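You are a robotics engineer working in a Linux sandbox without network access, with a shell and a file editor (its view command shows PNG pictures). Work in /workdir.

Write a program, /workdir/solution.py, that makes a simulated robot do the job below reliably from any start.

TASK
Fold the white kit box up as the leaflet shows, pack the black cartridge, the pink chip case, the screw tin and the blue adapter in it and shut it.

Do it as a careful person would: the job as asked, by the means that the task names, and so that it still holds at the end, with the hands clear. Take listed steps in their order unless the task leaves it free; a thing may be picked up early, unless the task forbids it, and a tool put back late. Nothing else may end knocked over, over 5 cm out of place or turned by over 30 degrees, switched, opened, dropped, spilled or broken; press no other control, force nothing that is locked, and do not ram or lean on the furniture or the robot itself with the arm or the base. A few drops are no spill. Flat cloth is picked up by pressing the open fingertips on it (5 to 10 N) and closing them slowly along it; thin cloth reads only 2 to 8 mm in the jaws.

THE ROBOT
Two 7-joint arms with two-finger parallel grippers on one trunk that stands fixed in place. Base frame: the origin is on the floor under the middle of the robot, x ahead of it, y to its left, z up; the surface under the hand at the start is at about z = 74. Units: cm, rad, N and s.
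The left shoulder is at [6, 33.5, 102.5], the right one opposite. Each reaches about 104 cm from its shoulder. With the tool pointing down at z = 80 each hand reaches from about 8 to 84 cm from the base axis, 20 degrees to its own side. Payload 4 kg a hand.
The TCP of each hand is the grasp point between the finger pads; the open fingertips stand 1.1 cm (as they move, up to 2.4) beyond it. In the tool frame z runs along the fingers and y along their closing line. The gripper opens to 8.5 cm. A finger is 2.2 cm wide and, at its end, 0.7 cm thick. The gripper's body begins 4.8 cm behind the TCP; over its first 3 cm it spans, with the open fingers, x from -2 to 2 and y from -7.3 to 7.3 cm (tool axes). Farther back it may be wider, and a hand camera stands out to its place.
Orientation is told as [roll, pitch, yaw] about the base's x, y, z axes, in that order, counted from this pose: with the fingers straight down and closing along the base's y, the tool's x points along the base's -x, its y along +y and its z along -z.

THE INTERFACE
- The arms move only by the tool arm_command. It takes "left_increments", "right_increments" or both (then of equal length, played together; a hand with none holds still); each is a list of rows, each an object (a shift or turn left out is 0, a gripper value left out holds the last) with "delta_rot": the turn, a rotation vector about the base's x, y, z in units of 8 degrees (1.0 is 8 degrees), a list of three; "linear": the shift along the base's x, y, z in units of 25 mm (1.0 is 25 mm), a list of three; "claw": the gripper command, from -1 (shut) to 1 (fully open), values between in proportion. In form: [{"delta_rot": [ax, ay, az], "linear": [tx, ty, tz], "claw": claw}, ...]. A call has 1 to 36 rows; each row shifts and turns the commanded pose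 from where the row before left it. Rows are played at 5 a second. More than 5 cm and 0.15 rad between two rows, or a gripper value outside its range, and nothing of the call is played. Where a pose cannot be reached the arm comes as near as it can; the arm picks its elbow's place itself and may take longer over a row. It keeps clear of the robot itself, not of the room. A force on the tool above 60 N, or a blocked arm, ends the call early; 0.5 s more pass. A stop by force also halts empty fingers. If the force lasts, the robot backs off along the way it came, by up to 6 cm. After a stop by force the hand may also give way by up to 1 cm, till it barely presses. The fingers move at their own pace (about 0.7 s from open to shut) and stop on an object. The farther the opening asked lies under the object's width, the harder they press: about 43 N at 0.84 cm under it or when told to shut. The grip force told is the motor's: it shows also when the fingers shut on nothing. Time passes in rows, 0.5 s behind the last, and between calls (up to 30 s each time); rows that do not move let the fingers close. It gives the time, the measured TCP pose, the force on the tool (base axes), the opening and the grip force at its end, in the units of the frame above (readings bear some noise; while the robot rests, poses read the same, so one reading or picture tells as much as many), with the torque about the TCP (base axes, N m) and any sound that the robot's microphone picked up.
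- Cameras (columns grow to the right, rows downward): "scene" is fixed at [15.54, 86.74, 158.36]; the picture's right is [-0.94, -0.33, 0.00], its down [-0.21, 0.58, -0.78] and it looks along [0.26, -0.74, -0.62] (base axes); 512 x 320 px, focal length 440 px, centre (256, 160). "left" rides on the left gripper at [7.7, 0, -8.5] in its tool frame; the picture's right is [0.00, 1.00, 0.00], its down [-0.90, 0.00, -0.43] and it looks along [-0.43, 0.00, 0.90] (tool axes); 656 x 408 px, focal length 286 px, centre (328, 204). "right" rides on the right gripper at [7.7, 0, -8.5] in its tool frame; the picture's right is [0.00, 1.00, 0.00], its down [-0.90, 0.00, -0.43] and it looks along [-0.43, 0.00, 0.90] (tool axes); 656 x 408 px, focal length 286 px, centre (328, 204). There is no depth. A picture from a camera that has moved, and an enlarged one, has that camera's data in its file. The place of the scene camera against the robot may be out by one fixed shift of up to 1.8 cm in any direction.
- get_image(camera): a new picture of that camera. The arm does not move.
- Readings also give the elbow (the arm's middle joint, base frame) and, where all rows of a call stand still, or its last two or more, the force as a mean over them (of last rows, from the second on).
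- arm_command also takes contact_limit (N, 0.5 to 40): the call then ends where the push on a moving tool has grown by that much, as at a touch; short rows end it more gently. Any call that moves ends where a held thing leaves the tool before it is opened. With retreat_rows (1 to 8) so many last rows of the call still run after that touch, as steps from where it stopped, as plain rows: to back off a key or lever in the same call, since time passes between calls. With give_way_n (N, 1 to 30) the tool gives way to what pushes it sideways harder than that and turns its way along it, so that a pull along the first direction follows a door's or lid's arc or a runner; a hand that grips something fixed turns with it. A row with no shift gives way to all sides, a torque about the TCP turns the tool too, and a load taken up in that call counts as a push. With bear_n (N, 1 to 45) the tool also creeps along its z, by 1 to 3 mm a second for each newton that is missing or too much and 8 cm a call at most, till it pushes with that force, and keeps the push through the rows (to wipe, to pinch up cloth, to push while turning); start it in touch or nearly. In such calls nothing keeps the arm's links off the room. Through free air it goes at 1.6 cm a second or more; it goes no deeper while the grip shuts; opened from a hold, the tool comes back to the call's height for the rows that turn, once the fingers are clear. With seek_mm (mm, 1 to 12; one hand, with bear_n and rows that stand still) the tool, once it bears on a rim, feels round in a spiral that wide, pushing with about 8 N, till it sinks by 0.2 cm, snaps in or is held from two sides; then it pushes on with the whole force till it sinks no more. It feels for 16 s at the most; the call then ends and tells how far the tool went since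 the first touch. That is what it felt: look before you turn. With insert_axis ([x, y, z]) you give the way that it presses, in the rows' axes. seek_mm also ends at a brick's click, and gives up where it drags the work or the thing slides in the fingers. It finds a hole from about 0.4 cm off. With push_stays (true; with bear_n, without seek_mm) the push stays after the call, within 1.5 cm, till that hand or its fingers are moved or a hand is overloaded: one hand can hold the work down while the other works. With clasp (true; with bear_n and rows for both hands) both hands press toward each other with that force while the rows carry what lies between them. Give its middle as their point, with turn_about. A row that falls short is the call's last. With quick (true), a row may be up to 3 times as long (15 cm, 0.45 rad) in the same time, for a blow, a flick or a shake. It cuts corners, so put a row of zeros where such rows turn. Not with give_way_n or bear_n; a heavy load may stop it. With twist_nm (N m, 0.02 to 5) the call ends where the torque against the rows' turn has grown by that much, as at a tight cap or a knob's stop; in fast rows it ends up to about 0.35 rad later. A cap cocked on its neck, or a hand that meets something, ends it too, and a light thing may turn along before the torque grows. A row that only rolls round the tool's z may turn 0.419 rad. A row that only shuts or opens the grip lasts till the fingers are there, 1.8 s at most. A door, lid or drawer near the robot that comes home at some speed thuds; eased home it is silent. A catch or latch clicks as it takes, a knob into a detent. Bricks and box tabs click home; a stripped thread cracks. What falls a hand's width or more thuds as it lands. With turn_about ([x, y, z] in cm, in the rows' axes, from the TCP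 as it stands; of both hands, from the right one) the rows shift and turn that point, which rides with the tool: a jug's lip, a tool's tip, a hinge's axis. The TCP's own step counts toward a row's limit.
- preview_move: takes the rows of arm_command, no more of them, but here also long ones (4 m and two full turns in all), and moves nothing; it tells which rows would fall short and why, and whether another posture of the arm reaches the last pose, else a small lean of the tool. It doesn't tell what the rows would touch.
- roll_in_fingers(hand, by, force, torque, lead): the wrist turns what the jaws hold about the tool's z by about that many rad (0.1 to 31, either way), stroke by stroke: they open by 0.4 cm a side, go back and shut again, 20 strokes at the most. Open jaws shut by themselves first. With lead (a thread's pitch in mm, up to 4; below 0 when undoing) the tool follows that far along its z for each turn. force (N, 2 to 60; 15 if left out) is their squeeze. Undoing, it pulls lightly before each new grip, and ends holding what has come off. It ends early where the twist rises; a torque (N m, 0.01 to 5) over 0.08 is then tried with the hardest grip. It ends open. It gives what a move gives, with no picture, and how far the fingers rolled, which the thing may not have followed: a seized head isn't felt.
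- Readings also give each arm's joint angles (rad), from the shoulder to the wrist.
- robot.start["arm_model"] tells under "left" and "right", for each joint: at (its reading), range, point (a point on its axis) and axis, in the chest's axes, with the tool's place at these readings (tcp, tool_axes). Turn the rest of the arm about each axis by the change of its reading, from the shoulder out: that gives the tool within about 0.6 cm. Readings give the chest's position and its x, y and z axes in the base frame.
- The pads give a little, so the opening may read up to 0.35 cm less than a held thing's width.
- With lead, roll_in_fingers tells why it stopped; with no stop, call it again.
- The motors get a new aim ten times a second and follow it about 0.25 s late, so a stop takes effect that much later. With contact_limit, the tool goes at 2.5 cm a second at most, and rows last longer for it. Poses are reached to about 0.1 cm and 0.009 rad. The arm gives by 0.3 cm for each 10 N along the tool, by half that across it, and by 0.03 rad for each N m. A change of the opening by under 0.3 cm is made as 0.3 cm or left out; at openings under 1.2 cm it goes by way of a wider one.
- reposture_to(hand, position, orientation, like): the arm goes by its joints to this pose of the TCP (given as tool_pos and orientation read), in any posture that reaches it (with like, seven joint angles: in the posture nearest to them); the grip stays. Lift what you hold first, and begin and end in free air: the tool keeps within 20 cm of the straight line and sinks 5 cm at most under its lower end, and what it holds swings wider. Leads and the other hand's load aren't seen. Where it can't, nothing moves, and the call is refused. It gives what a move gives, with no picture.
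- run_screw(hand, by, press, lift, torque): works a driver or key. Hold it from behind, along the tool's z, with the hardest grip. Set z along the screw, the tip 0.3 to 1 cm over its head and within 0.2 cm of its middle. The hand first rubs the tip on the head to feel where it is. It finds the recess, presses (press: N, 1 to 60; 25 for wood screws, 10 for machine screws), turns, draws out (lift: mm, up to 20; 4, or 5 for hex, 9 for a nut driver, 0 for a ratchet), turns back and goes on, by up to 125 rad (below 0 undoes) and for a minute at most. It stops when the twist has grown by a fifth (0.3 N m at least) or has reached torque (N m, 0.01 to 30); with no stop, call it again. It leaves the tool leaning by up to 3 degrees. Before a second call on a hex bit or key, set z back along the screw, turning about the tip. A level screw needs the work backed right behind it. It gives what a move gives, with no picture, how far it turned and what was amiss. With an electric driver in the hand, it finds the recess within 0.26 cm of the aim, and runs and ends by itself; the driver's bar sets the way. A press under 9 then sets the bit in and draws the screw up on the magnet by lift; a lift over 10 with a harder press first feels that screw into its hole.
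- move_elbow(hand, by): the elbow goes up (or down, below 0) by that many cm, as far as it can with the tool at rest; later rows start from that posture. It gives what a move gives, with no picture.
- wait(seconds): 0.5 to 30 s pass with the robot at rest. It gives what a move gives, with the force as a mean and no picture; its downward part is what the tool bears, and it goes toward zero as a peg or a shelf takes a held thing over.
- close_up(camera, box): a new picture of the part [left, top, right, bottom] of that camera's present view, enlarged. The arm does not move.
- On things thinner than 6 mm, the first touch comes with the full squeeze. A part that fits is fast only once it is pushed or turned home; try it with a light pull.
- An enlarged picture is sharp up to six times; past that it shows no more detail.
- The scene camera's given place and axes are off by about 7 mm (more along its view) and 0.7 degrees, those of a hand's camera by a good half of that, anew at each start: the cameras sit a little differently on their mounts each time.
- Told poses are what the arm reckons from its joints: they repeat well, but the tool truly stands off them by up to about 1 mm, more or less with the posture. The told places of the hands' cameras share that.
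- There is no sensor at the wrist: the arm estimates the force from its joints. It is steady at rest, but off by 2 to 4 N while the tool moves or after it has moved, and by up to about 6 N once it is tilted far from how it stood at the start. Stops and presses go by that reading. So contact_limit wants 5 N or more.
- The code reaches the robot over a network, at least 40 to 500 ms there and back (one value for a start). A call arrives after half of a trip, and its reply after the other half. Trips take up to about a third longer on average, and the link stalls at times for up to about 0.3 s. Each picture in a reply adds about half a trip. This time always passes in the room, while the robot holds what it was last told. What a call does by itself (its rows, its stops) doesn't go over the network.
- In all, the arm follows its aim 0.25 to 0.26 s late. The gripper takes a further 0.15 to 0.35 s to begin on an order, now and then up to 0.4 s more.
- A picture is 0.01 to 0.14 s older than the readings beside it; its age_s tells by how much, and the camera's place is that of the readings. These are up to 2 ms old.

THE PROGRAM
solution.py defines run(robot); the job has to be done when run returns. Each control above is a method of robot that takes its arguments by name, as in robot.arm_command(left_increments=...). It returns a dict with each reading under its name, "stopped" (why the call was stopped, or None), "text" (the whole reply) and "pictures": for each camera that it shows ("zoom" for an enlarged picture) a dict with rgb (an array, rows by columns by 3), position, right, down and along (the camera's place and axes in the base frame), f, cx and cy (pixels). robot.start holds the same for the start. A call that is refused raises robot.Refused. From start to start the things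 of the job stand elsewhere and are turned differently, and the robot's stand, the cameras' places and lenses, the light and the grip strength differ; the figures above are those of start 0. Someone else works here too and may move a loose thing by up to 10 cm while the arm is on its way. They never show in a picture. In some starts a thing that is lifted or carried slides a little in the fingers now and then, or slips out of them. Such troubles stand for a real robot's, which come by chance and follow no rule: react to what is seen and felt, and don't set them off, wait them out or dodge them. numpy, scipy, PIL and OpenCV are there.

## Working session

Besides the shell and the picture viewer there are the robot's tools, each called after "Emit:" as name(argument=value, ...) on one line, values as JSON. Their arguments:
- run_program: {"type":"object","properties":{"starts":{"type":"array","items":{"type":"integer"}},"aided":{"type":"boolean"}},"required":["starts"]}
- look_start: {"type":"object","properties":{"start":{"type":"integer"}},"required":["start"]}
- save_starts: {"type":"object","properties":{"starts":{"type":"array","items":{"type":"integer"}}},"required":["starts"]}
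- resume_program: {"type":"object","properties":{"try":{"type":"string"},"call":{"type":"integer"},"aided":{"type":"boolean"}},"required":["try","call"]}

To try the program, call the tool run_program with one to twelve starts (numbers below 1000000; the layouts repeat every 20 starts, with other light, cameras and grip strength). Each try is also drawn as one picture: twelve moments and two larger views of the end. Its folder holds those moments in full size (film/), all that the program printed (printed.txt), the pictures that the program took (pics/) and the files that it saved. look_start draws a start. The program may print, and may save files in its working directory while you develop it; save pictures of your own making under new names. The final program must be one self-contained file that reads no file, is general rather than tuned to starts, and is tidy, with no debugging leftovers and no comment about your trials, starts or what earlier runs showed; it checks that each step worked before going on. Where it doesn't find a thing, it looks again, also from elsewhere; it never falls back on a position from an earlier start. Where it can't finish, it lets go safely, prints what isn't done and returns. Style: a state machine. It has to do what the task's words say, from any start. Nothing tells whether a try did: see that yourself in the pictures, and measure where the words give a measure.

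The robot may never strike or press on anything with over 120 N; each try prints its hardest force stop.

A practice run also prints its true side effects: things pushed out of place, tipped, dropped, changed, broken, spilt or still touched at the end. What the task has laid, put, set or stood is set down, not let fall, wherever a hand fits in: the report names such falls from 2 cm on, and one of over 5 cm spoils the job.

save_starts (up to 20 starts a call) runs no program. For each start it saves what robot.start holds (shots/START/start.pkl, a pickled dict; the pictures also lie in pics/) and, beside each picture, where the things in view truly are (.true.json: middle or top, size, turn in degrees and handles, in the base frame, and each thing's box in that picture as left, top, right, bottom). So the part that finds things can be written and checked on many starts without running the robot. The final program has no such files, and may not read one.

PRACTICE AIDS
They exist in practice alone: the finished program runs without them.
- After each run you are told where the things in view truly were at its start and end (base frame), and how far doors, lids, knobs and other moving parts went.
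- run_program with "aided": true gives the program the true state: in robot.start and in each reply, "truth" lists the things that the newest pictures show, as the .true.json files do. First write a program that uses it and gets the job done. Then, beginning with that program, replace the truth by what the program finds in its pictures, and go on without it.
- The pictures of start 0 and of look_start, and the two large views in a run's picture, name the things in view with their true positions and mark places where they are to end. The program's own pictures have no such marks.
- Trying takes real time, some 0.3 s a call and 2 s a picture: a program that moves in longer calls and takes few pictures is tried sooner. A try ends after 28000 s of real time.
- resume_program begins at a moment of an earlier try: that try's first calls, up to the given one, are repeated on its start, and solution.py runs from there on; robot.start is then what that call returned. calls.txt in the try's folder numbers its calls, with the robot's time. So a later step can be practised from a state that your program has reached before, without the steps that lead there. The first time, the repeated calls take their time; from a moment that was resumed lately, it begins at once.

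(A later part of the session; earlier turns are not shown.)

```bash
cd /workdir && cut -c1-150 runs/095_start1039/log.txt; sed -n 86,133p runs/094_start1039/log.txt | cut -c1-170
```

```text
== survey None #0 t=387
== raise the lid None #0 t=387
#1 L[-7.9 -0.1 11.94|0 -1 0|j7 127] R[31.0 -0.1 11.99|-2 -1 -1|j7 -63]  SL=89 SR=89 fl=90 fr=90 bl=80 br=80 F=89 T=82 I=97 fp=27 box(37.8 -8.9 0.2 y-3
   ~look #3 0.6s q0.85 box(37.8 -9.1 -31.2) SL=90/89 SR=90/89 fl=90/90 fr=90/90 bl=81/80 br=82/80 F=89/89 T=88/82 I=91/97 fp=27/27 pink(50.2 11.3 144)
#4 L[-7.8 -0.1 9.51|0 0 1] R[31.0 0.0 5.02|-1 -1 1] 
#5 L[-7.8 -0.1 5.50|1 -2 1] R[31.0 -0.0 0.99|-0 -1 0] 
#6 L[-7.3 -0.2 4.41|-6 0 22] 
#7 R[28.8 -0.0 1.44|4 -0 -0]  fp=53
#8 R[13.4 -0.0 16.27|1 -2 -1|j7 -81]  L=74 fp=33
#9 R[12.8 -0.1 16.33|0 -1 -1|j7 -82]  L=76
#10 R[27.1 -0.1 9.20|-1 -3 0]  L=35 fp=29
#11 R[24.4 -0.0 5.32|-2 -1 -1] 
#12 R[15.4 -0.0 11.81|-2 -3 -4|j7 -61]  L=70
#13 R[13.6 -0.0 2.56|2 -2 0]  B=7
#14 R[13.1 -0.0 0.41|-0 -2 -1]  B=8 L=80
#15 R[12.9 -0.0 0.51|11 -1 0]  B=12
#16 R[11.3 -0.0 3.08|1 -3 -4]  bl=86 br=86 B=52 L=45
#17 R[13.3 0.0 0.33|-1 -3 -1]  bl=82 br=82 B=31 L=54
#18 R[11.2 0.0 0.91|2 -2 -2]  bl=85 br=85 B=42 L=49
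#19 R[8.6 -0.0 3.23|8 -2 -3]  bl=90 br=90 B=91 L=43 box(38.1 -9.2 0.5 y-31 t3)
#20 R[18.0 0.1 11.61|-2 -1 -1|j7 -65]  L=41 box(38.1 -9.2 0.1 y-31)
#21 L[-12.6 -0.1 7.92|-0 -2 -1]  B=46
#22 L[-12.7 -0.1 12.02|1 -3 -1|j7 119] R[18.0 0.0 11.96|-2 -2 -2|j7 -65] 
#23 L[-7.9 -0.2 21.98|-0 -1 -1|w8.52 0N|j7 131] R[31.1 0.1 21.95|-1 -1 -1|w8.52 0N|j7 -60] 
   ~look #25 9.4s q0.86 box(38.2 -9.2 -31.1) B=45/46 L=42/41 fp=31/29 sight pi,bl,
== fold a wing left #25 t=458
== roll the front wall None #101 t=224
#102 L[-4.8 21.9 12.29|1 -2 0|j7 93] R[2.4 -22.8 12.38|-2 -0 -1|j7 -33] 
#103 L[-18.8 -0.0 12.01|-1 -1 0|j7 86] R[4.6 0.0 12.08|-2 -0 -1|j7 -54] 
   ~look #105 0.5s q0.82 box(43.0 -15.0 4.4) sight sc,bl,
#106 L[-18.8 0.0 5.08|-0 -1 -1] R[4.5 -0.0 5.48|-4 -0 -1] 
#107 L[-18.8 0.0 1.06|-1 -2 -0] R[4.5 0.0 1.53|-2 -0 -0] 
#108 L[-18.7 -0.0 -0.01|-0 1 5] R[4.5 -0.0 0.51|-9 -3 25] 
   ~look #110 0.3s q0.51 box(43.1 -14.9 4.3) sight 
#111 L[-18.5 -0.1 -0.00|-2 -2 1] R[4.4 -0.0 0.51|-10 -3 27] 
#112 L[-17.6 -0.1 0.08|-4 -1 1] R[4.4 -0.0 0.50|-3 -2 25] 
#113 L[-18.2 -0.1 -0.01|-1 0 2] R[4.4 -0.0 0.51|-10 -3 27] 
#114 L[-17.5 -0.2 0.01|-18 4 10] R[4.4 -0.0 0.49|5 -2 23] 
#115 L[-16.6 -0.1 3.68|-9 -1 1] R[4.5 -0.0 0.50|0 -1 25]  F=12 T=13 I=12
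#116 L[-16.5 -0.1 3.73|-9 1 2] 
#117 L[-16.5 -0.2 3.79|-11 0 3]  I=13
#118 L[-16.3 -0.2 3.82|-11 1 3]  F=8 T=21
#119 L[-16.0 -0.1 3.84|-10 0 3]  F=3 T=32
#120 L[-18.9 -0.1 0.01|-2 -1 0] R[4.5 -0.0 0.49|-8 -1 27]  F=0 T=11 I=-0
#121 L[-17.4 -0.1 0.05|-8 -0 0] R[4.5 0.0 0.48|-2 -2 25] 
#122 L[-15.9 -0.2 2.70|-9 -0 3] R[4.5 0.0 0.48|0 -2 24]  T=37 I=13
#123 L[-13.1 -0.1 4.00|-4 -2 1] R[4.5 0.0 0.48|-1 -2 25]  F=13 T=62
#124 L[-10.7 -0.1 5.66|-5 -1 2] R[4.5 0.0 0.49|-5 -1 26]  F=40 T=66 I=10
#125 L[-6.5 -0.1 5.85|-2 -1 4] R[4.5 0.0 0.49|-7 -2 27]  fl=93 fr=93 F=81
#126 L[-6.3 -0.1 4.67|-1 0 5] R[4.5 0.0 0.49|-7 -2 26]  SL=88 SR=88 F=78 T=88 I=12
#127 L[-3.1 -0.2 2.43|1 -3 5] R[4.5 0.0 0.49|-8 -2 26]  SL=91 SR=91 F=91 T=98 I=32
#128 L[-3.8 -0.1 1.18|4 -1 5] R[4.5 0.0 0.50|-19 -4 39]  fl=90 fr=90 I=56
#129 L[-4.1 -0.1 1.13|10 -2 2] R[4.8 0.1 0.50|-20 -4 38]  F=88 T=96 I=62
#130 L[-4.2 -0.0 1.20|18 -4 0] R[5.1 0.1 0.47|-20 -3 37] 
#131 L[-4.2 -0.0 1.17|25 -3 2] R[5.4 0.2 0.48|-21 -2 37]  T=94 I=65
#132 L[-4.8 0.0 1.34|26 -1 7] R[5.6 0.2 0.49|-20 -2 37]  T=80 I=86
#133 L[-5.1 0.0 1.35|29 -1 9] R[5.8 0.3 0.48|-20 -2 37]  T=72 I=100
#134 L[-4.3 -0.0 0.86|1 -2 0] R[5.7 0.3 0.47|3 1 31]  I=91
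#135 L[-5.1 0.0 1.05|12 -1 0] R[5.7 0.3 0.49|-12 1 35]  I=100
#136 L[-5.6 0.1 0.89|15 -1 -2] R[5.7 0.3 0.50|-17 -1 37]  I=106
#137 L[-5.7 0.1 0.90|22 -1 -3] R[5.8 0.3 0.49|-20 -2 38]  T=74
#138 L[-5.7 0.2 0.92|29 -1 -3] R[6.0 0.3 0.51|-20 -2 38] 
#139 L[-4.4 -0.1 0.92|-1 -1 1] R[5.9 0.3 0.46|5 4 30]  T=77 I=102
#140 L[-5.8 -0.0 0.93|11 -2 -1] R[5.9 0.3 0.46|-13 1 36]  T=79
#141 L[-5.8 0.0 0.92|20 -4 -1] R[5.9 0.3 0.47|-18 -0 37] 
#142 L[-5.8 0.1 0.97|26 -1 -1] R[6.0 0.4 0.46|-19 -1 37] 
#143 L[-5.9 0.2 0.91|30 -2 -0] R[5.9 0.4 0.46|-23 -1 39] 
#144 L[-4.4 -0.0 0.91|-2 -2 -1] R[5.9 0.4 0.42|6 5 28]  I=100 box(42.7 -14.7 0.1 y4)
#145 L[-7.1 -0.1 5.52|-1 -1 0] R[5.7 0.3 0.43|6 5 22] 
#146 L[-7.0 -0.1 4.63|-2 3 11] R[5.6 0.3 0.43|6 4 22]  SR=89 F=90 T=82 I=97   ! ['heard: click, click']
#147 L[-7.0 -0.0 8.08|-1 -1 0] R[5.5 0.2 0.44|8 3 22]  box(42.3 -14.9 0.1 y4)
#148 L[-7.0 -0.1 12.11|-1 -1 -0|j7 99] R[4.6 -0.1 12.12|-4 0 -1|j7 -43]  box(41.8 -15.1 0.1 y4)
#149 L[-18.9 -0.3 15.04|-1 -2 -1|w8.48 0N|j7 86] R[4.6 -0.2 15.12|-1 -1 -1|w8.52 0N|j7 -53] 
   ~look #151 8.8s q0.85 box(42.0 -15.2 4.2) SL=90/89 SR=90/89 fl=90/90 fr=90/90 F=89/89 T=88/82 I=91/97 sight sc,bl,
```

```bash
cd /workdir && V=0 ./build dev && rm -rf keep/src095 && cp -r src keep/src095
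```

```text
(no output)
```

Emit:
run_program(starts=[120,121,122,123,124,125,126,127,128,129,132,134], aided=true)

```text
start 120: the program ran to its end; ended at 998 s after 389 calls; force stops 0; side effects: none; picture: runs/096_start120/film.png
truly, at the start (base frame, cm): white kit box middle [43.8, -5.9, 74.1], turned -100.0 degrees; black cartridge middle [61.0, 23.0, 74.9], turned -94.0 degrees; white kit box inside top [43.9, -5.9, 74.3], turned -100.0 degrees; pink chip case middle [54.3, 14.2, 75.0], turned -179.0 degrees; screw tin middle [54.4, -28.2, 75.0], turned 50.0 degrees; blue adapter middle [40.5, -24.5, 74.8], turned -69.0 degrees; white kit box left side middle [45.7, 4.8, 74.1], turned to 0.0 degrees (shut 90.0, open 0.0); white kit box right back ear middle [51.3, -18.2, 74.1], turned to 0.0 degrees (shut 90.0, open 0.0); white kit box left back ear middle [55.0, 3.1, 74.1], turned to 0.0 degrees (shut 90.0, open 0.0); white kit box right side middle [41.9, -16.6, 74.1], turned to 0.0 degrees (shut 90.0, open 0.0); white kit box left front ear middle [36.0, 6.4, 74.1], turned to -0.0 degrees (shut 90.0, open 0.0); white kit box right lid wing middle [60.7, -18.9, 74.1], turned to 0.0 degrees (shut 90.0, open 0.0); nylon spacer middle [56.1, 41.7, 74.7], turned -90.0 degrees; white kit box back wall middle [53.2, -7.6, 74.1], turned to -0.0 degrees (shut 90.0, open 0.0); white kit box left lid wing middle [64.1, 0.5, 74.1], turned to 0.0 degrees (shut 90.0, open 0.0); white kit box lid middle [62.1, -9.1, 74.1], turned to 0.0 degrees (shut 90.0, open 0.0)
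truly, at the end (base frame, cm): white kit box inside top [39.5, -1.8, 74.3], turned -115.0 degrees; white kit box wall top middle [32.9, 1.3, 78.5], turned to 86.9 degrees (shut 90.0, open 0.0); white kit box front wall middle [32.6, 1.5, 76.3], turned to 89.3 degrees (shut 90.0, open 0.0); white kit box inner wall middle [33.3, 1.2, 76.4], turned to 92.2 degrees (shut 90.0, open 0.0); white kit box lid flap middle [33.6, 1.0, 76.2], turned to 88.1 degrees (shut 90.0, open 0.0); white kit box lid middle [39.8, -1.9, 78.2], turned to 92.1 degrees (shut 90.0, open 0.0); white kit box back wall middle [46.1, -4.8, 76.3], turned to 89.9 degrees (shut 90.0, open 0.0); white kit box right lid wing middle [36.2, -9.2, 76.6], turned to 93.0 degrees (shut 90.0, open 0.0); white kit box left lid wing middle [43.0, 5.5, 76.6], turned to 95.4 degrees (shut 90.0, open 0.0); white kit box right side middle [35.7, -9.5, 76.3], turned to 89.3 degrees (shut 90.0, open 0.0); white kit box left side middle [43.0, 6.2, 76.3], turned to 89.3 degrees (shut 90.0, open 0.0); leaflet middle [87.5, -1.7, 87.3], turned -91.0 degrees; joystick cover middle [49.5, -48.0, 76.3], turned -88.0 degrees; fire button middle [37.5, -44.5, 75.4], turned -90.0 degrees
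truly, parts that move: white kit box left side turns from 90 (shut) to 0 (open) degrees: 0 at the start, 0 to 145.8 on the way, 89.3 at the end; white kit box right back ear turns from 90 (shut) to 0 (open) degrees: 0 at the start, -27.9 to 147.4 on the way, 89.5 at the end; white kit box left back ear turns from 90 (shut) to 0 (open) degrees: 0 at the start, -27 to 146.3 on the way, 89.5 at the end; white kit box right side turns from 90 (shut) to 0 (open) degrees: 0 at the start, 0 to 146.7 on the way, 89.3 at the end; white kit box left front ear turns from 90 (shut) to 0 (open) degrees: -0 at the start, -27 to 146.8 on the way, 89.5 at the end; white kit box right lid wing turns from 90 (shut) to 0 (open) degrees: 0 at the start, 0 to 161.9 on the way, 93 at the end; white kit box back wall turns from 90 (shut) to 0 (open) degrees: -0 at the start, -0.1 to 90.6 on the way, 89.9 at the end; white kit box left lid wing turns from 90 (shut) to 0 (open) degrees: 0 at the start, -0.1 to 164.8 on the way, 95.4 at the end
The box is folded, packed and shut.
calls 389 clock 996.6

start 121: the program ran to its end; ended at 939 s after 395 calls; force stops 0; side effects: none; picture: runs/096_start121/film.png
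truly, at the start (base frame, cm): white kit box middle [48.1, 2.3, 74.1], turned -125.0 degrees; black cartridge middle [74.3, 20.2, 74.9], turned 146.0 degrees; white kit box inside top [48.2, 2.2, 74.3], turned -125.0 degrees; pink chip case middle [52.9, 23.6, 75.0], turned -84.0 degrees; screw tin middle [49.2, -18.5, 75.0], turned 178.0 degrees; blue adapter middle [41.7, -22.3, 74.8], turned -99.0 degrees; white kit box left front ear middle [46.2, 16.7, 74.1], turned to -0.0 degrees (shut 90.0, open 0.0); white kit box left side middle [54.2, 11.2, 74.1], turned to 0.0 degrees (shut 90.0, open 0.0); white kit box front wall middle [40.2, 7.7, 74.1], turned to -0.0 degrees (shut 90.0, open 0.0); white kit box wall top middle [38.1, 9.1, 74.1], turned to -0.0 degrees (shut 90.0, open 0.0); white kit box right back ear middle [49.8, -12.0, 74.1], turned to 0.0 degrees (shut 90.0, open 0.0); white kit box inner wall middle [36.1, 10.5, 74.1], turned to 0.0 degrees (shut 90.0, open 0.0); white kit box right side middle [41.9, -6.6, 74.1], turned to 0.0 degrees (shut 90.0, open 0.0); white kit box left back ear middle [62.0, 5.8, 74.1], turned to 0.0 degrees (shut 90.0, open 0.0); fire button middle [42.5, -34.5, 75.4], turned -90.0 degrees; white kit box right lid wing middle [58.0, -16.5, 74.1], turned to 0.0 degrees (shut 90.0, open 0.0)
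truly, at the end (base frame, cm): white kit box inside top [43.3, 0.2, 74.3], turned -119.0 degrees; white kit box wall top middle [36.9, 3.8, 78.5], turned to 87.7 degrees (shut 90.0, open 0.0); white kit box front wall middle [36.6, 3.9, 76.3], turned to 89.3 degrees (shut 90.0, open 0.0); white kit box inner wall middle [37.3, 3.6, 76.4], turned to 91.3 degrees (shut 90.0, open 0.0); white kit box lid flap middle [37.6, 3.4, 76.2], turned to 87.7 degrees (shut 90.0, open 0.0); white kit box lid middle [43.6, 0.0, 78.2], turned to 92.4 degrees (shut 90.0, open 0.0); white kit box back wall middle [49.6, -3.4, 76.3], turned to 89.9 degrees (shut 90.0, open 0.0); white kit box right lid wing middle [39.4, -6.9, 76.5], turned to 94.0 degrees (shut 90.0, open 0.0); white kit box right side middle [38.9, -7.3, 76.3], turned to 89.3 degrees (shut 90.0, open 0.0); white kit box left lid wing middle [47.3, 7.2, 76.5], turned to 95.4 degrees (shut 90.0, open 0.0); white kit box left side middle [47.4, 7.8, 76.3], turned to 89.3 degrees (shut 90.0, open 0.0); joystick cover middle [54.5, -38.0, 76.3], turned -88.0 degrees; leaflet middle [93.5, -6.3, 87.3], turned -100.0 degrees; fire button middle [42.5, -34.5, 75.4], turned -90.0 degrees; fire button middle [42.5, -40.9, 75.4], turned -90.0 degrees
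truly, parts that move: white kit box left front ear turns from 90 (shut) to 0 (open) degrees: -0 at the start, -20.3 to 145.1 on the way, 89.5 at the end; white kit box left side turns from 90 (shut) to 0 (open) degrees: 0 at the start, 0 to 143.4 on the way, 89.3 at the end; white kit box front wall turns from 90 (shut) to 0 (open) degrees: -0 at the start, -0 to 90.7 on the way, 89.3 at the end; white kit box wall top turns from 90 (shut) to 0 (open) degrees: -0 at the start, -0 to 98.7 on the way, 87.7 at the end; white kit box right back ear turns from 90 (shut) to 0 (open) degrees: 0 at the start, -21.4 to 144.2 on the way, 89.5 at the end; white kit box inner wall turns from 90 (shut) to 0 (open) degrees: 0 at the start, 0 to 100.9 on the way, 91.3 at the end; white kit box right side turns from 90 (shut) to 0 (open) degrees: 0 at the start, 0 to 143.8 on the way, 89.3 at the end; white kit box left back ear turns from 90 (shut) to 0 (open) degrees: 0 at the start, -20.3 to 142.6 on the way, 89.5 at the end
The box is folded, packed and shut.
calls 395 clock 938.4

start 122: the program ran to its end; ended at 785 s after 369 calls; force stops 0; side effects: none; picture: runs/096_start122/film.png
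truly, at the start (base frame, cm): white kit box middle [40.0, 1.7, 74.1], turned -70.0 degrees; black cartridge middle [42.4, 26.7, 74.9], turned -58.0 degrees; white kit box inside top [40.1, 1.8, 74.3], turned -70.0 degrees; pink chip case middle [55.2, 27.5, 75.0], turned -51.0 degrees; screw tin middle [43.1, -23.8, 75.0], turned 172.0 degrees; blue adapter middle [32.4, -21.6, 74.8], turned 5.0 degrees; white kit box left lid wing middle [54.5, 17.3, 74.1], turned to 0.0 degrees (shut 90.0, open 0.0); white kit box left back ear middle [45.3, 15.1, 74.1], turned to 0.0 degrees (shut 90.0, open 0.0); white kit box lid middle [57.5, 8.0, 74.1], turned to 0.0 degrees (shut 90.0, open 0.0); white kit box left side middle [36.3, 11.9, 74.1], turned to 0.0 degrees (shut 90.0, open 0.0); white kit box back wall middle [49.0, 4.9, 74.1], turned to -0.0 degrees (shut 90.0, open 0.0); white kit box right side middle [43.6, -8.5, 74.1], turned to 0.0 degrees (shut 90.0, open 0.0); white kit box lid flap middle [65.6, 10.9, 74.1], turned to 0.0 degrees (shut 90.0, open 0.0); white kit box right front ear middle [34.4, -11.8, 74.1], turned to -0.0 degrees (shut 90.0, open 0.0); white kit box right back ear middle [52.6, -5.3, 74.1], turned to 0.0 degrees (shut 90.0, open 0.0); white kit box front wall middle [31.0, -1.5, 74.1], turned to -0.0 degrees (shut 90.0, open 0.0)
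truly, at the end (base frame, cm): white kit box inside top [40.4, 1.5, 74.3], turned -65.0 degrees; white kit box wall top middle [33.8, -1.6, 78.5], turned to 87.8 degrees (shut 90.0, open 0.0); white kit box front wall middle [33.5, -1.8, 76.3], turned to 89.3 degrees (shut 90.0, open 0.0); white kit box inner wall middle [34.1, -1.5, 76.4], turned to 91.2 degrees (shut 90.0, open 0.0); white kit box lid flap middle [34.4, -1.3, 76.3], turned to 88.1 degrees (shut 90.0, open 0.0); white kit box lid middle [40.7, 1.6, 78.2], turned to 92.1 degrees (shut 90.0, open 0.0); white kit box back wall middle [46.9, 4.5, 76.3], turned to 89.8 degrees (shut 90.0, open 0.0); white kit box right lid wing middle [43.9, -5.9, 76.6], turned to 92.5 degrees (shut 90.0, open 0.0); white kit box left lid wing middle [37.0, 8.8, 76.6], turned to 93.3 degrees (shut 90.0, open 0.0); white kit box right side middle [43.9, -6.5, 76.3], turned to 89.3 degrees (shut 90.0, open 0.0); white kit box left side middle [36.5, 9.2, 76.3], turned to 89.3 degrees (shut 90.0, open 0.0); leaflet middle [84.6, -8.6, 87.3], turned -90.0 degrees; fire button middle [32.5, -34.5, 75.4], turned -90.0 degrees; joystick cover middle [44.5, -38.0, 76.3], turned -88.0 degrees
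truly, parts that move: white kit box left lid wing turns from 90 (shut) to 0 (open) degrees: 0 at the start, -0.3 to 162.7 on the way, 93.3 at the end; white kit box left back ear turns from 90 (shut) to 0 (open) degrees: 0 at the start, -28 to 144.8 on the way, 89.5 at the end; white kit box lid turns from 90 (shut) to 0 (open) degrees: 0 at the start, 0 to 92.1 on the way, 92.1 at the end; white kit box left side turns from 90 (shut) to 0 (open) degrees: 0 at the start, 0 to 146.7 on the way, 89.3 at the end; white kit box back wall turns from 90 (shut) to 0 (open) degrees: -0 at the start, -0.1 to 90.6 on the way, 89.8 at the end; white kit box right side turns from 90 (shut) to 0 (open) degrees: 0 at the start, 0 to 146.5 on the way, 89.3 at the end; white kit box lid flap turns from 90 (shut) to 0 (open) degrees: 0 at the start, 0 to 101.9 on the way, 88.1 at the end; white kit box right front ear turns from 90 (shut) to 0 (open) degrees: -0 at the start, -27.9 to 147.5 on the way, 89.5 at the end
The box is folded, packed and shut.
calls 369 clock 784.4

start 123: the program ran to its end; ended at 989 s after 407 calls; force stops 0; side effects: none; picture: runs/096_start123/film.png
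truly, at the start (base frame, cm): white kit box middle [46.3, -1.2, 74.1], turned -83.0 degrees; black cartridge middle [62.5, 24.1, 74.9], turned 18.0 degrees; white kit box inside top [46.4, -1.2, 74.3], turned -83.0 degrees; pink chip case middle [46.8, 18.6, 75.0], turned -139.0 degrees; screw tin middle [61.7, -18.1, 75.0], turned -139.0 degrees; blue adapter middle [38.3, -22.3, 74.8], turned -29.0 degrees; joystick cover middle [49.5, -43.0, 76.3], turned -88.0 degrees; white kit box right side middle [47.5, -12.0, 74.1], turned to 0.0 degrees (shut 90.0, open 0.0); fire button middle [37.5, -39.5, 75.4], turned -90.0 degrees; white kit box right front ear middle [37.8, -13.1, 74.1], turned to -0.0 degrees (shut 90.0, open 0.0); white kit box right back ear middle [56.9, -10.9, 74.1], turned to 0.0 degrees (shut 90.0, open 0.0); white kit box left side middle [45.0, 9.5, 74.1], turned to 0.0 degrees (shut 90.0, open 0.0); white kit box left front ear middle [35.3, 8.4, 74.1], turned to -0.0 degrees (shut 90.0, open 0.0); white kit box left back ear middle [54.5, 10.6, 74.1], turned to 0.0 degrees (shut 90.0, open 0.0); fire button middle [37.5, -45.9, 75.4], turned -90.0 degrees; white kit box right lid wing middle [66.2, -8.8, 74.1], turned to 0.0 degrees (shut 90.0, open 0.0)
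truly, at the end (base frame, cm): white kit box inside top [48.7, -2.9, 74.3], turned -50.0 degrees; white kit box wall top middle [43.1, -7.6, 78.5], turned to 87.2 degrees (shut 90.0, open 0.0); white kit box front wall middle [42.9, -7.8, 76.3], turned to 89.3 degrees (shut 90.0, open 0.0); white kit box inner wall middle [43.4, -7.3, 76.4], turned to 92.0 degrees (shut 90.0, open 0.0); white kit box lid flap middle [43.7, -7.1, 76.2], turned to 87.5 degrees (shut 90.0, open 0.0); white kit box lid middle [49.0, -2.7, 78.2], turned to 92.5 degrees (shut 90.0, open 0.0); white kit box back wall middle [54.2, 1.8, 76.3], turned to 89.8 degrees (shut 90.0, open 0.0); white kit box left lid wing middle [43.6, 3.4, 76.5], turned to 94.0 degrees (shut 90.0, open 0.0); white kit box right lid wing middle [54.0, -9.0, 76.5], turned to 94.9 degrees (shut 90.0, open 0.0); white kit box left side middle [43.0, 3.6, 76.3], turned to 89.3 degrees (shut 90.0, open 0.0); white kit box right side middle [54.2, -9.6, 76.3], turned to 89.3 degrees (shut 90.0, open 0.0); leaflet middle [88.6, 6.9, 87.3], turned -81.0 degrees; joystick cover middle [49.5, -43.0, 76.3], turned -88.0 degrees
truly, parts that move: white kit box right side turns from 90 (shut) to 0 (open) degrees: 0 at the start, 0 to 144.9 on the way, 89.3 at the end; white kit box right front ear turns from 90 (shut) to 0 (open) degrees: -0 at the start, -24.4 to 149.1 on the way, 89.5 at the end; white kit box right back ear turns from 90 (shut) to 0 (open) degrees: 0 at the start, -24.3 to 147.1 on the way, 89.5 at the end; white kit box left side turns from 90 (shut) to 0 (open) degrees: 0 at the start, 0 to 146.6 on the way, 89.3 at the end; white kit box left front ear turns from 90 (shut) to 0 (open) degrees: -0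 at the start, -27.9 to 146 on the way, 89.5 at the end; white kit box left back ear turns from 90 (shut) to 0 (open) degrees: 0 at the start, -27.9 to 143.4 on the way, 89.5 at the end; white kit box right lid wing turns from 90 (shut) to 0 (open) degrees: 0 at the start, -0.1 to 166.2 on the way, 94.9 at the end; white kit box wall top turns from 90 (shut) to 0 (open) degrees: -0 at the start, -0 to 98.5 on the way, 87.2 at the end
The box is folded, packed and shut.
calls 407 clock 988.1

start 124: the program ran to its end; ended at 913 s after 392 calls; force stops 0; side effects: none; picture: runs/096_start124/film.png
truly, at the start (base frame, cm): white kit box middle [44.4, 4.5, 74.1], turned -88.0 degrees; black cartridge middle [71.3, 33.9, 74.9], turned 173.0 degrees; white kit box inside top [44.6, 4.5, 74.3], turned -88.0 degrees; pink chip case middle [64.7, 25.0, 75.0], turned -37.0 degrees; screw tin middle [61.4, -12.4, 75.0], turned -100.0 degrees; blue adapter middle [40.3, -19.3, 74.8], turned -72.0 degrees; joystick cover middle [49.5, -33.0, 76.3], turned -88.0 degrees; fire button middle [37.5, -29.5, 75.4], turned -90.0 degrees; white kit box right back ear middle [54.3, -6.0, 74.1], turned to 0.0 degrees (shut 90.0, open 0.0); white kit box right side middle [44.8, -6.3, 74.1], turned to 0.0 degrees (shut 90.0, open 0.0); fire button middle [37.5, -35.9, 75.4], turned -90.0 degrees; white kit box right lid wing middle [63.6, -4.7, 74.1], turned to 0.0 degrees (shut 90.0, open 0.0); white kit box left side middle [44.1, 15.3, 74.1], turned to 0.0 degrees (shut 90.0, open 0.0); white kit box right front ear middle [35.0, -6.6, 74.1], turned to -0.0 degrees (shut 90.0, open 0.0); white kit box left back ear middle [53.6, 15.6, 74.1], turned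 to 0.0 degrees (shut 90.0, open 0.0); white kit box left front ear middle [34.3, 15.0, 74.1], turned to -0.0 degrees (shut 90.0, open 0.0)
truly, at the end (base frame, cm): white kit box inside top [39.3, 0.7, 74.3], turned -68.0 degrees; white kit box wall top middle [32.6, -2.1, 78.5], turned to 87.2 degrees (shut 90.0, open 0.0); white kit box front wall middle [32.2, -2.2, 76.3], turned to 89.3 degrees (shut 90.0, open 0.0); white kit box inner wall middle [32.9, -1.9, 76.4], turned to 92.0 degrees (shut 90.0, open 0.0); white kit box lid flap middle [33.2, -1.8, 76.2], turned to 87.6 degrees (shut 90.0, open 0.0); white kit box lid middle [39.6, 0.8, 78.2], turned to 92.4 degrees (shut 90.0, open 0.0); white kit box back wall middle [46.0, 3.4, 76.3], turned to 90.0 degrees (shut 90.0, open 0.0); white kit box right lid wing middle [42.5, -6.8, 76.5], turned to 92.7 degrees (shut 90.0, open 0.0); white kit box left lid wing middle [36.3, 8.3, 76.5], turned to 90.3 degrees (shut 90.0, open 0.0); white kit box right side middle [42.4, -7.4, 76.3], turned to 89.3 degrees (shut 90.0, open 0.0); white kit box left side middle [35.9, 8.7, 76.3], turned to 89.3 degrees (shut 90.0, open 0.0); leaflet middle [86.4, 3.8, 87.3], turned -96.0 degrees; fire button middle [37.5, -29.5, 75.4], turned -90.0 degrees; fire button middle [37.5, -35.9, 75.4], turned -90.0 degrees; joystick cover middle [49.5, -33.0, 76.3], turned -88.0 degrees
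truly, parts that move: white kit box right back ear turns from 90 (shut) to 0 (open) degrees: 0 at the start, -27.9 to 147.5 on the way, 89.5 at the end; white kit box right side turns from 90 (shut) to 0 (open) degrees: 0 at the start, 0 to 146.2 on the way, 89.3 at the end; white kit box right lid wing turns from 90 (shut) to 0 (open) degrees: 0 at the start, 0 to 161.6 on the way, 92.7 at the end; white kit box left side turns from 90 (shut) to 0 (open) degrees: 0 at the start, 0 to 146.5 on the way, 89.3 at the end; white kit box right front ear turns from 90 (shut) to 0 (open) degrees: -0 at the start, -27.9 to 145 on the way, 89.5 at the end; white kit box left back ear turns from 90 (shut) to 0 (open) degrees: 0 at the start, -27.9 to 147.3 on the way, 89.5 at the end; white kit box left front ear turns from 90 (shut) to 0 (open) degrees: -0 at the start, -27.9 to 145.4 on the way, 89.5 at the end; white kit box front wall turns from 90 (shut) to 0 (open) degrees: -0 at the start, -0.1 to 90.7 on the way, 89.3 at the end
pack a part: the pink chip case is not in sight
The box is folded, packed and shut.
calls 392 clock 912.2

start 125: the program ran to its end; ended at 838 s after 395 calls; force stops 1, the hardest at 60 N; side effects: none; picture: runs/096_start125/film.png
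truly, at the start (base frame, cm): white kit box middle [42.6, -6.8, 74.1], turned -79.0 degrees; black cartridge middle [38.6, 26.4, 74.9], turned -78.0 degrees; white kit box inside top [42.8, -6.8, 74.3], turned -79.0 degrees; pink chip case middle [54.4, 14.9, 75.0], turned 83.0 degrees; screw tin middle [51.4, -25.5, 75.0], turned 44.0 degrees; blue adapter middle [44.1, -25.9, 74.8], turned 17.0 degrees; white kit box right side middle [44.7, -17.4, 74.1], turned to 0.0 degrees (shut 90.0, open 0.0); joystick cover middle [49.5, -43.0, 76.3], turned -88.0 degrees; fire button middle [37.5, -39.5, 75.4], turned -90.0 degrees; white kit box right back ear middle [54.0, -15.5, 74.1], turned to 0.0 degrees (shut 90.0, open 0.0); white kit box right front ear middle [35.1, -19.3, 74.1], turned to -0.0 degrees (shut 90.0, open 0.0); white kit box left back ear middle [49.8, 5.6, 74.1], turned to 0.0 degrees (shut 90.0, open 0.0); white kit box left side middle [40.5, 3.8, 74.1], turned to 0.0 degrees (shut 90.0, open 0.0); fire button middle [37.5, -45.9, 75.4], turned -90.0 degrees; white kit box right lid wing middle [63.0, -12.8, 74.1], turned to 0.0 degrees (shut 90.0, open 0.0); white kit box left lid wing middle [59.2, 6.5, 74.1], turned to 0.0 degrees (shut 90.0, open 0.0)
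truly, at the end (base frame, cm): white kit box inside top [37.9, -0.9, 74.3], turned -115.0 degrees; white kit box wall top middle [31.4, 2.2, 78.5], turned to 81.6 degrees (shut 90.0, open 0.0); white kit box inner wall middle [31.7, 2.0, 76.4], turned to 97.5 degrees (shut 90.0, open 0.0); white kit box front wall middle [31.1, 2.3, 76.3], turned to 89.4 degrees (shut 90.0, open 0.0); white kit box lid flap middle [32.0, 1.9, 76.2], turned to 87.6 degrees (shut 90.0, open 0.0); white kit box lid middle [38.3, -1.1, 78.2], turned to 92.4 degrees (shut 90.0, open 0.0); white kit box back wall middle [44.5, -4.0, 76.3], turned to 89.7 degrees (shut 90.0, open 0.0); white kit box right lid wing middle [34.6, -8.3, 76.6], turned to 95.6 degrees (shut 90.0, open 0.0); white kit box right side middle [34.1, -8.7, 76.3], turned to 89.3 degrees (shut 90.0, open 0.0); white kit box left lid wing middle [41.5, 6.3, 76.6], turned to 94.1 degrees (shut 90.0, open 0.0); white kit box left side middle [41.5, 7.0, 76.3], turned to 89.3 degrees (shut 90.0, open 0.0); joystick cover middle [49.5, -43.0, 76.3], turned -88.0 degrees; leaflet middle [89.2, 6.3, 87.3], turned -93.0 degrees; fire button middle [37.5, -39.5, 75.4], turned -90.0 degrees
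truly, parts that move: white kit box right side turns from 90 (shut) to 0 (open) degrees: 0 at the start, 0 to 146.6 on the way, 89.3 at the end; white kit box right back ear turns from 90 (shut) to 0 (open) degrees: 0 at the start, -27.9 to 144.1 on the way, 89.5 at the end; white kit box right front ear turns from 90 (shut) to 0 (open) degrees: -0 at the start, -27.9 to 146.5 on the way, 89.5 at the end; white kit box left back ear turns from 90 (shut) to 0 (open) degrees: 0 at the start, -28.9 to 145 on the way, 89.5 at the end; white kit box left side turns from 90 (shut) to 0 (open) degrees: 0 at the start, 0 to 147 on the way, 89.3 at the end; white kit box right lid wing turns from 90 (shut) to 0 (open) degrees: 0 at the start, 0 to 163.8 on the way, 95.6 at the end; white kit box left lid wing turns from 90 (shut) to 0 (open) degrees: 0 at the start, 0 to 164.6 on the way, 94.1 at the end; white kit box front wall turns from 90 (shut) to 0 (open) degrees: -0 at the start, -0.1 to 90.7 on the way, 89.4 at the end
roll the front wall: a move was stopped (stopped in row 4 (left hand): the force on the tool passed its limit at 60 N (the readings are from after the stop); the commanded pose is now the measured one)
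The box is folded, packed and shut.
calls 395 clock 837.7

start 126: the program ran to its end; ended at 803 s after 383 calls; force stops 0; side effects: none; picture: runs/096_start126/film.png
truly, at the start (base frame, cm): white kit box middle [41.1, 6.1, 74.2], turned 16.0 degrees; black cartridge middle [61.6, 12.4, 74.9], turned 52.0 degrees; white kit box inside top [41.1, 6.3, 74.3], turned 16.0 degrees; pink chip case middle [57.3, 26.7, 75.0], turned 61.0 degrees; screw tin middle [68.5, -22.0, 75.0], turned -26.0 degrees; blue adapter middle [51.4, -30.3, 74.8], turned 10.0 degrees; white kit box inner wall middle [45.1, -7.9, 74.2], turned to 0.0 degrees (shut 90.0, open 0.0); white kit box wall top middle [44.4, -5.5, 74.2], turned to 0.0 degrees (shut 90.0, open 0.0); white kit box front wall middle [43.7, -3.1, 74.2], turned to -0.0 degrees (shut 90.0, open 0.0); white kit box right back ear middle [48.9, 18.2, 74.2], turned to 0.0 degrees (shut 90.0, open 0.0); white kit box right front ear middle [54.2, -0.4, 74.2], turned to -0.0 degrees (shut 90.0, open 0.0); white kit box right side middle [51.5, 9.0, 74.2], turned to -0.0 degrees (shut 90.0, open 0.0); joystick cover middle [49.5, -43.0, 76.3], turned -88.0 degrees; white kit box right lid wing middle [45.4, 27.0, 74.1], turned to 0.0 degrees (shut 90.0, open 0.0); white kit box left front ear middle [33.4, -6.3, 74.2], turned to -0.0 degrees (shut 90.0, open 0.0); white kit box back wall middle [38.5, 15.3, 74.2], turned to -0.1 degrees (shut 90.0, open 0.0)
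truly, at the end (base frame, cm): white kit box inside top [42.5, 4.5, 74.3], turned -61.0 degrees; white kit box wall top middle [36.1, 1.0, 78.5], turned to 85.1 degrees (shut 90.0, open 0.0); white kit box inner wall middle [36.4, 1.2, 76.4], turned to 94.0 degrees (shut 90.0, open 0.0); white kit box front wall middle [35.8, 0.9, 76.3], turned to 89.3 degrees (shut 90.0, open 0.0); white kit box lid flap middle [36.7, 1.4, 76.2], turned to 87.8 degrees (shut 90.0, open 0.0); white kit box lid middle [42.8, 4.7, 78.2], turned to 92.3 degrees (shut 90.0, open 0.0); white kit box back wall middle [48.8, 8.0, 76.3], turned to 90.0 degrees (shut 90.0, open 0.0); white kit box right lid wing middle [46.5, -2.5, 76.5], turned to 92.5 degrees (shut 90.0, open 0.0); white kit box left lid wing middle [38.7, 11.7, 76.6], turned to 95.1 degrees (shut 90.0, open 0.0); white kit box right side middle [46.5, -3.2, 76.3], turned to 89.3 degrees (shut 90.0, open 0.0); white kit box left side middle [38.2, 12.1, 76.3], turned to 89.3 degrees (shut 90.0, open 0.0); leaflet middle [87.5, -10.3, 87.3], turned -84.0 degrees; blue rig board middle [63.3, 52.0, 75.1], turned -92.0 degrees
truly, parts that move: white kit box inner wall turns from 90 (shut) to 0 (open) degrees: 0 at the start, -0.4 to 106.1 on the way, 94 at the end; white kit box wall top turns from 90 (shut) to 0 (open) degrees: 0 at the start, 0 to 98.3 on the way, 85.1 at the end; white kit box front wall turns from 90 (shut) to 0 (open) degrees: -0 at the start, -0.1 to 90.7 on the way, 89.3 at the end; white kit box right back ear turns from 90 (shut) to 0 (open) degrees: 0 at the start, -20.5 to 145.7 on the way, 89.5 at the end; white kit box right front ear turns from 90 (shut) to 0 (open) degrees: -0 at the start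, -20.5 to 143.1 on the way, 89.5 at the end; white kit box right side turns from 90 (shut) to 0 (open) degrees: -0 at the start, -0 to 143.5 on the way, 89.3 at the end; white kit box right lid wing turns from 90 (shut) to 0 (open) degrees: 0 at the start, -1 to 162.8 on the way, 92.5 at the end; white kit box left front ear turns from 90 (shut) to 0 (open) degrees: -0 at the start, -26.1 to 145 on the way, 89.5 at the end
The box is folded, packed and shut.
calls 383 clock 802.7

start 127: the program ran to its end; ended at 1095 s after 448 calls; force stops 0; side effects: none; picture: runs/096_start127/film.png
truly, at the start (base frame, cm): white kit box middle [53.7, -4.5, 74.1], turned -90.0 degrees; black cartridge middle [60.9, 31.5, 74.9], turned 87.0 degrees; white kit box inside top [53.9, -4.5, 74.3], turned -90.0 degrees; pink chip case middle [83.2, 9.2, 75.0], turned -11.0 degrees; screw tin middle [58.4, -27.1, 75.0], turned -31.0 degrees; blue adapter middle [44.6, -25.2, 74.8], turned -136.0 degrees; fire button middle [47.5, -39.5, 75.4], turned -90.0 degrees; white kit box right front ear middle [43.9, -15.3, 74.1], turned to -0.0 degrees (shut 90.0, open 0.0); white kit box right side middle [53.7, -15.3, 74.1], turned to 0.0 degrees (shut 90.0, open 0.0); joystick cover middle [59.5, -43.0, 76.3], turned -88.0 degrees; fire button middle [47.5, -45.9, 75.4], turned -90.0 degrees; white kit box left side middle [53.8, 6.3, 74.1], turned to 0.0 degrees (shut 90.0, open 0.0); white kit box left front ear middle [44.0, 6.3, 74.1], turned to -0.0 degrees (shut 90.0, open 0.0); white kit box left back ear middle [63.3, 6.2, 74.1], turned to 0.0 degrees (shut 90.0, open 0.0); white kit box right back ear middle [63.2, -15.4, 74.1], turned to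 0.0 degrees (shut 90.0, open 0.0); joystick ball middle [45.5, -52.5, 75.6], turned -90.0 degrees
truly, at the end (base frame, cm): white kit box inside top [49.7, 4.2, 74.3], turned -137.0 degrees; white kit box wall top middle [44.8, 9.6, 78.5], turned to 83.7 degrees (shut 90.0, open 0.0); white kit box inner wall middle [45.1, 9.3, 76.4], turned to 95.3 degrees (shut 90.0, open 0.0); white kit box front wall middle [44.6, 9.8, 76.3], turned to 89.3 degrees (shut 90.0, open 0.0); white kit box lid flap middle [45.3, 9.0, 76.3], turned to 88.3 degrees (shut 90.0, open 0.0); white kit box lid middle [50.0, 4.0, 78.2], turned to 91.8 degrees (shut 90.0, open 0.0); white kit box back wall middle [54.7, -1.1, 76.3], turned to 89.9 degrees (shut 90.0, open 0.0); white kit box right lid wing middle [43.9, -1.3, 76.6], turned to 95.1 degrees (shut 90.0, open 0.0); white kit box left lid wing middle [55.8, 9.7, 76.6], turned to 93.5 degrees (shut 90.0, open 0.0); white kit box right side middle [43.3, -1.6, 76.3], turned to 89.2 degrees (shut 90.0, open 0.0); white kit box left side middle [56.0, 10.3, 76.3], turned to 89.2 degrees (shut 90.0, open 0.0); joystick cover middle [59.5, -43.0, 76.3], turned -88.0 degrees; leaflet middle [99.7, -3.3, 87.3], turned -96.0 degrees
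truly, parts that move: white kit box right front ear turns from 90 (shut) to 0 (open) degrees: -0 at the start, -23.9 to 143.6 on the way, 89.5 at the end; white kit box right side turns from 90 (shut) to 0 (open) degrees: 0 at the start, 0 to 144.7 on the way, 89.2 at the end; white kit box left side turns from 90 (shut) to 0 (open) degrees: 0 at the start, 0 to 144.6 on the way, 89.2 at the end; white kit box left front ear turns from 90 (shut) to 0 (open) degrees: -0 at the start, -23.6 to 145.6 on the way, 89.5 at the end; white kit box left back ear turns from 90 (shut) to 0 (open) degrees: 0 at the start, -23.5 to 145.2 on the way, 89.5 at the end; white kit box right back ear turns from 90 (shut) to 0 (open) degrees: 0 at the start, -23.8 to 143.8 on the way, 89.5 at the end; white kit box inner wall turns from 90 (shut) to 0 (open) degrees: 0 at the start, 0 to 107.4 on the way, 95.3 at the end; white kit box wall top turns from 90 (shut) to 0 (open) degrees: -0 at the start, -0 to 98.5 on the way, 83.7 at the end
pack a part: the black cartridge is no longer where it was
The box is folded, packed and shut.
calls 448 clock 1094.2

start 128: the program ran to its end; ended at 940 s after 402 calls; force stops 0; side effects: none; picture: runs/096_start128/film.png
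truly, at the start (base frame, cm): white kit box middle [53.7, -8.6, 74.1], turned -110.0 degrees; black cartridge middle [52.4, 17.5, 74.9], turned -164.0 degrees; white kit box inside top [53.8, -8.6, 74.3], turned -110.0 degrees; pink chip case middle [72.5, 21.5, 75.0], turned -19.0 degrees; screw tin middle [62.7, -30.8, 75.0], turned -146.0 degrees; blue adapter middle [46.8, -35.5, 74.8], turned 154.0 degrees; white kit box left front ear middle [48.2, 5.0, 74.1], turned to -0.0 degrees (shut 90.0, open 0.0); white kit box left side middle [57.4, 1.6, 74.1], turned to 0.0 degrees (shut 90.0, open 0.0); white kit box right front ear middle [40.7, -15.3, 74.1], turned to -0.0 degrees (shut 90.0, open 0.0); white kit box right side middle [49.9, -18.7, 74.1], turned to 0.0 degrees (shut 90.0, open 0.0); white kit box wall top middle [42.3, -4.4, 74.1], turned to -0.0 degrees (shut 90.0, open 0.0); white kit box front wall middle [44.7, -5.2, 74.1], turned to -0.0 degrees (shut 90.0, open 0.0); white kit box inner wall middle [40.0, -3.5, 74.1], turned to 0.0 degrees (shut 90.0, open 0.0); white kit box left back ear middle [66.3, -1.7, 74.1], turned to 0.0 degrees (shut 90.0, open 0.0); white kit box right back ear middle [58.8, -22.0, 74.1], turned to 0.0 degrees (shut 90.0, open 0.0); nylon spacer middle [66.1, 41.7, 74.7], turned -90.0 degrees
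truly, at the end (base frame, cm): white kit box inside top [49.8, -10.0, 74.3], turned -39.0 degrees; white kit box wall top middle [45.2, -15.7, 78.5], turned to 86.8 degrees (shut 90.0, open 0.0); white kit box front wall middle [45.0, -15.9, 76.3], turned to 89.3 degrees (shut 90.0, open 0.0); white kit box inner wall middle [45.4, -15.4, 76.4], turned to 92.2 degrees (shut 90.0, open 0.0); white kit box lid flap middle [45.6, -15.1, 76.3], turned to 87.6 degrees (shut 90.0, open 0.0); white kit box lid middle [50.0, -9.7, 78.2], turned to 92.5 degrees (shut 90.0, open 0.0); white kit box back wall middle [54.3, -4.4, 76.3], turned to 89.5 degrees (shut 90.0, open 0.0); white kit box left lid wing middle [43.6, -4.8, 76.6], turned to 92.9 degrees (shut 90.0, open 0.0); white kit box right lid wing middle [56.1, -15.0, 76.6], turned to 93.3 degrees (shut 90.0, open 0.0); white kit box left side middle [42.9, -4.7, 76.3], turned to 89.8 degrees (shut 90.0, open 0.0); white kit box right side middle [56.4, -15.6, 76.3], turned to 89.3 degrees (shut 90.0, open 0.0); fire button middle [47.5, -44.5, 75.4], turned -90.0 degrees; joystick cover middle [59.5, -48.0, 76.3], turned -88.0 degrees; fire button middle [47.5, -50.9, 75.4], turned -90.0 degrees; leaflet middle [96.3, -20.4, 87.3], turned -93.0 degrees
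truly, parts that move: white kit box left front ear turns from 90 (shut) to 0 (open) degrees: -0 at the start, -22.6 to 147.9 on the way, 89.5 at the end; white kit box left side turns from 90 (shut) to 0 (open) degrees: 0 at the start, 0 to 144.2 on the way, 89.8 at the end; white kit box right front ear turns from 90 (shut) to 0 (open) degrees: -0 at the start, -25.5 to 146.5 on the way, 89.5 at the end; white kit box right side turns from 90 (shut) to 0 (open) degrees: 0 at the start, 0 to 145.3 on the way, 89.3 at the end; white kit box wall top turns from 90 (shut) to 0 (open) degrees: -0 at the start, -0 to 98.4 on the way, 86.8 at the end; white kit box front wall turns from 90 (shut) to 0 (open) degrees: -0 at the start, -0.1 to 90.7 on the way, 89.3 at the end; white kit box inner wall turns from 90 (shut) to 0 (open) degrees: 0 at the start, -0.2 to 102.4 on the way, 92.2 at the end; white kit box left back ear turns from 90 (shut) to 0 (open) degrees: 0 at the start, -22.6 to 149.4 on the way, 89.5 at the end
The box is folded, packed and shut.
calls 402 clock 939.5

start 129: the program ran to its end; ended at 916 s after 414 calls; force stops 0; side effects: none; picture: runs/096_start129/film.png
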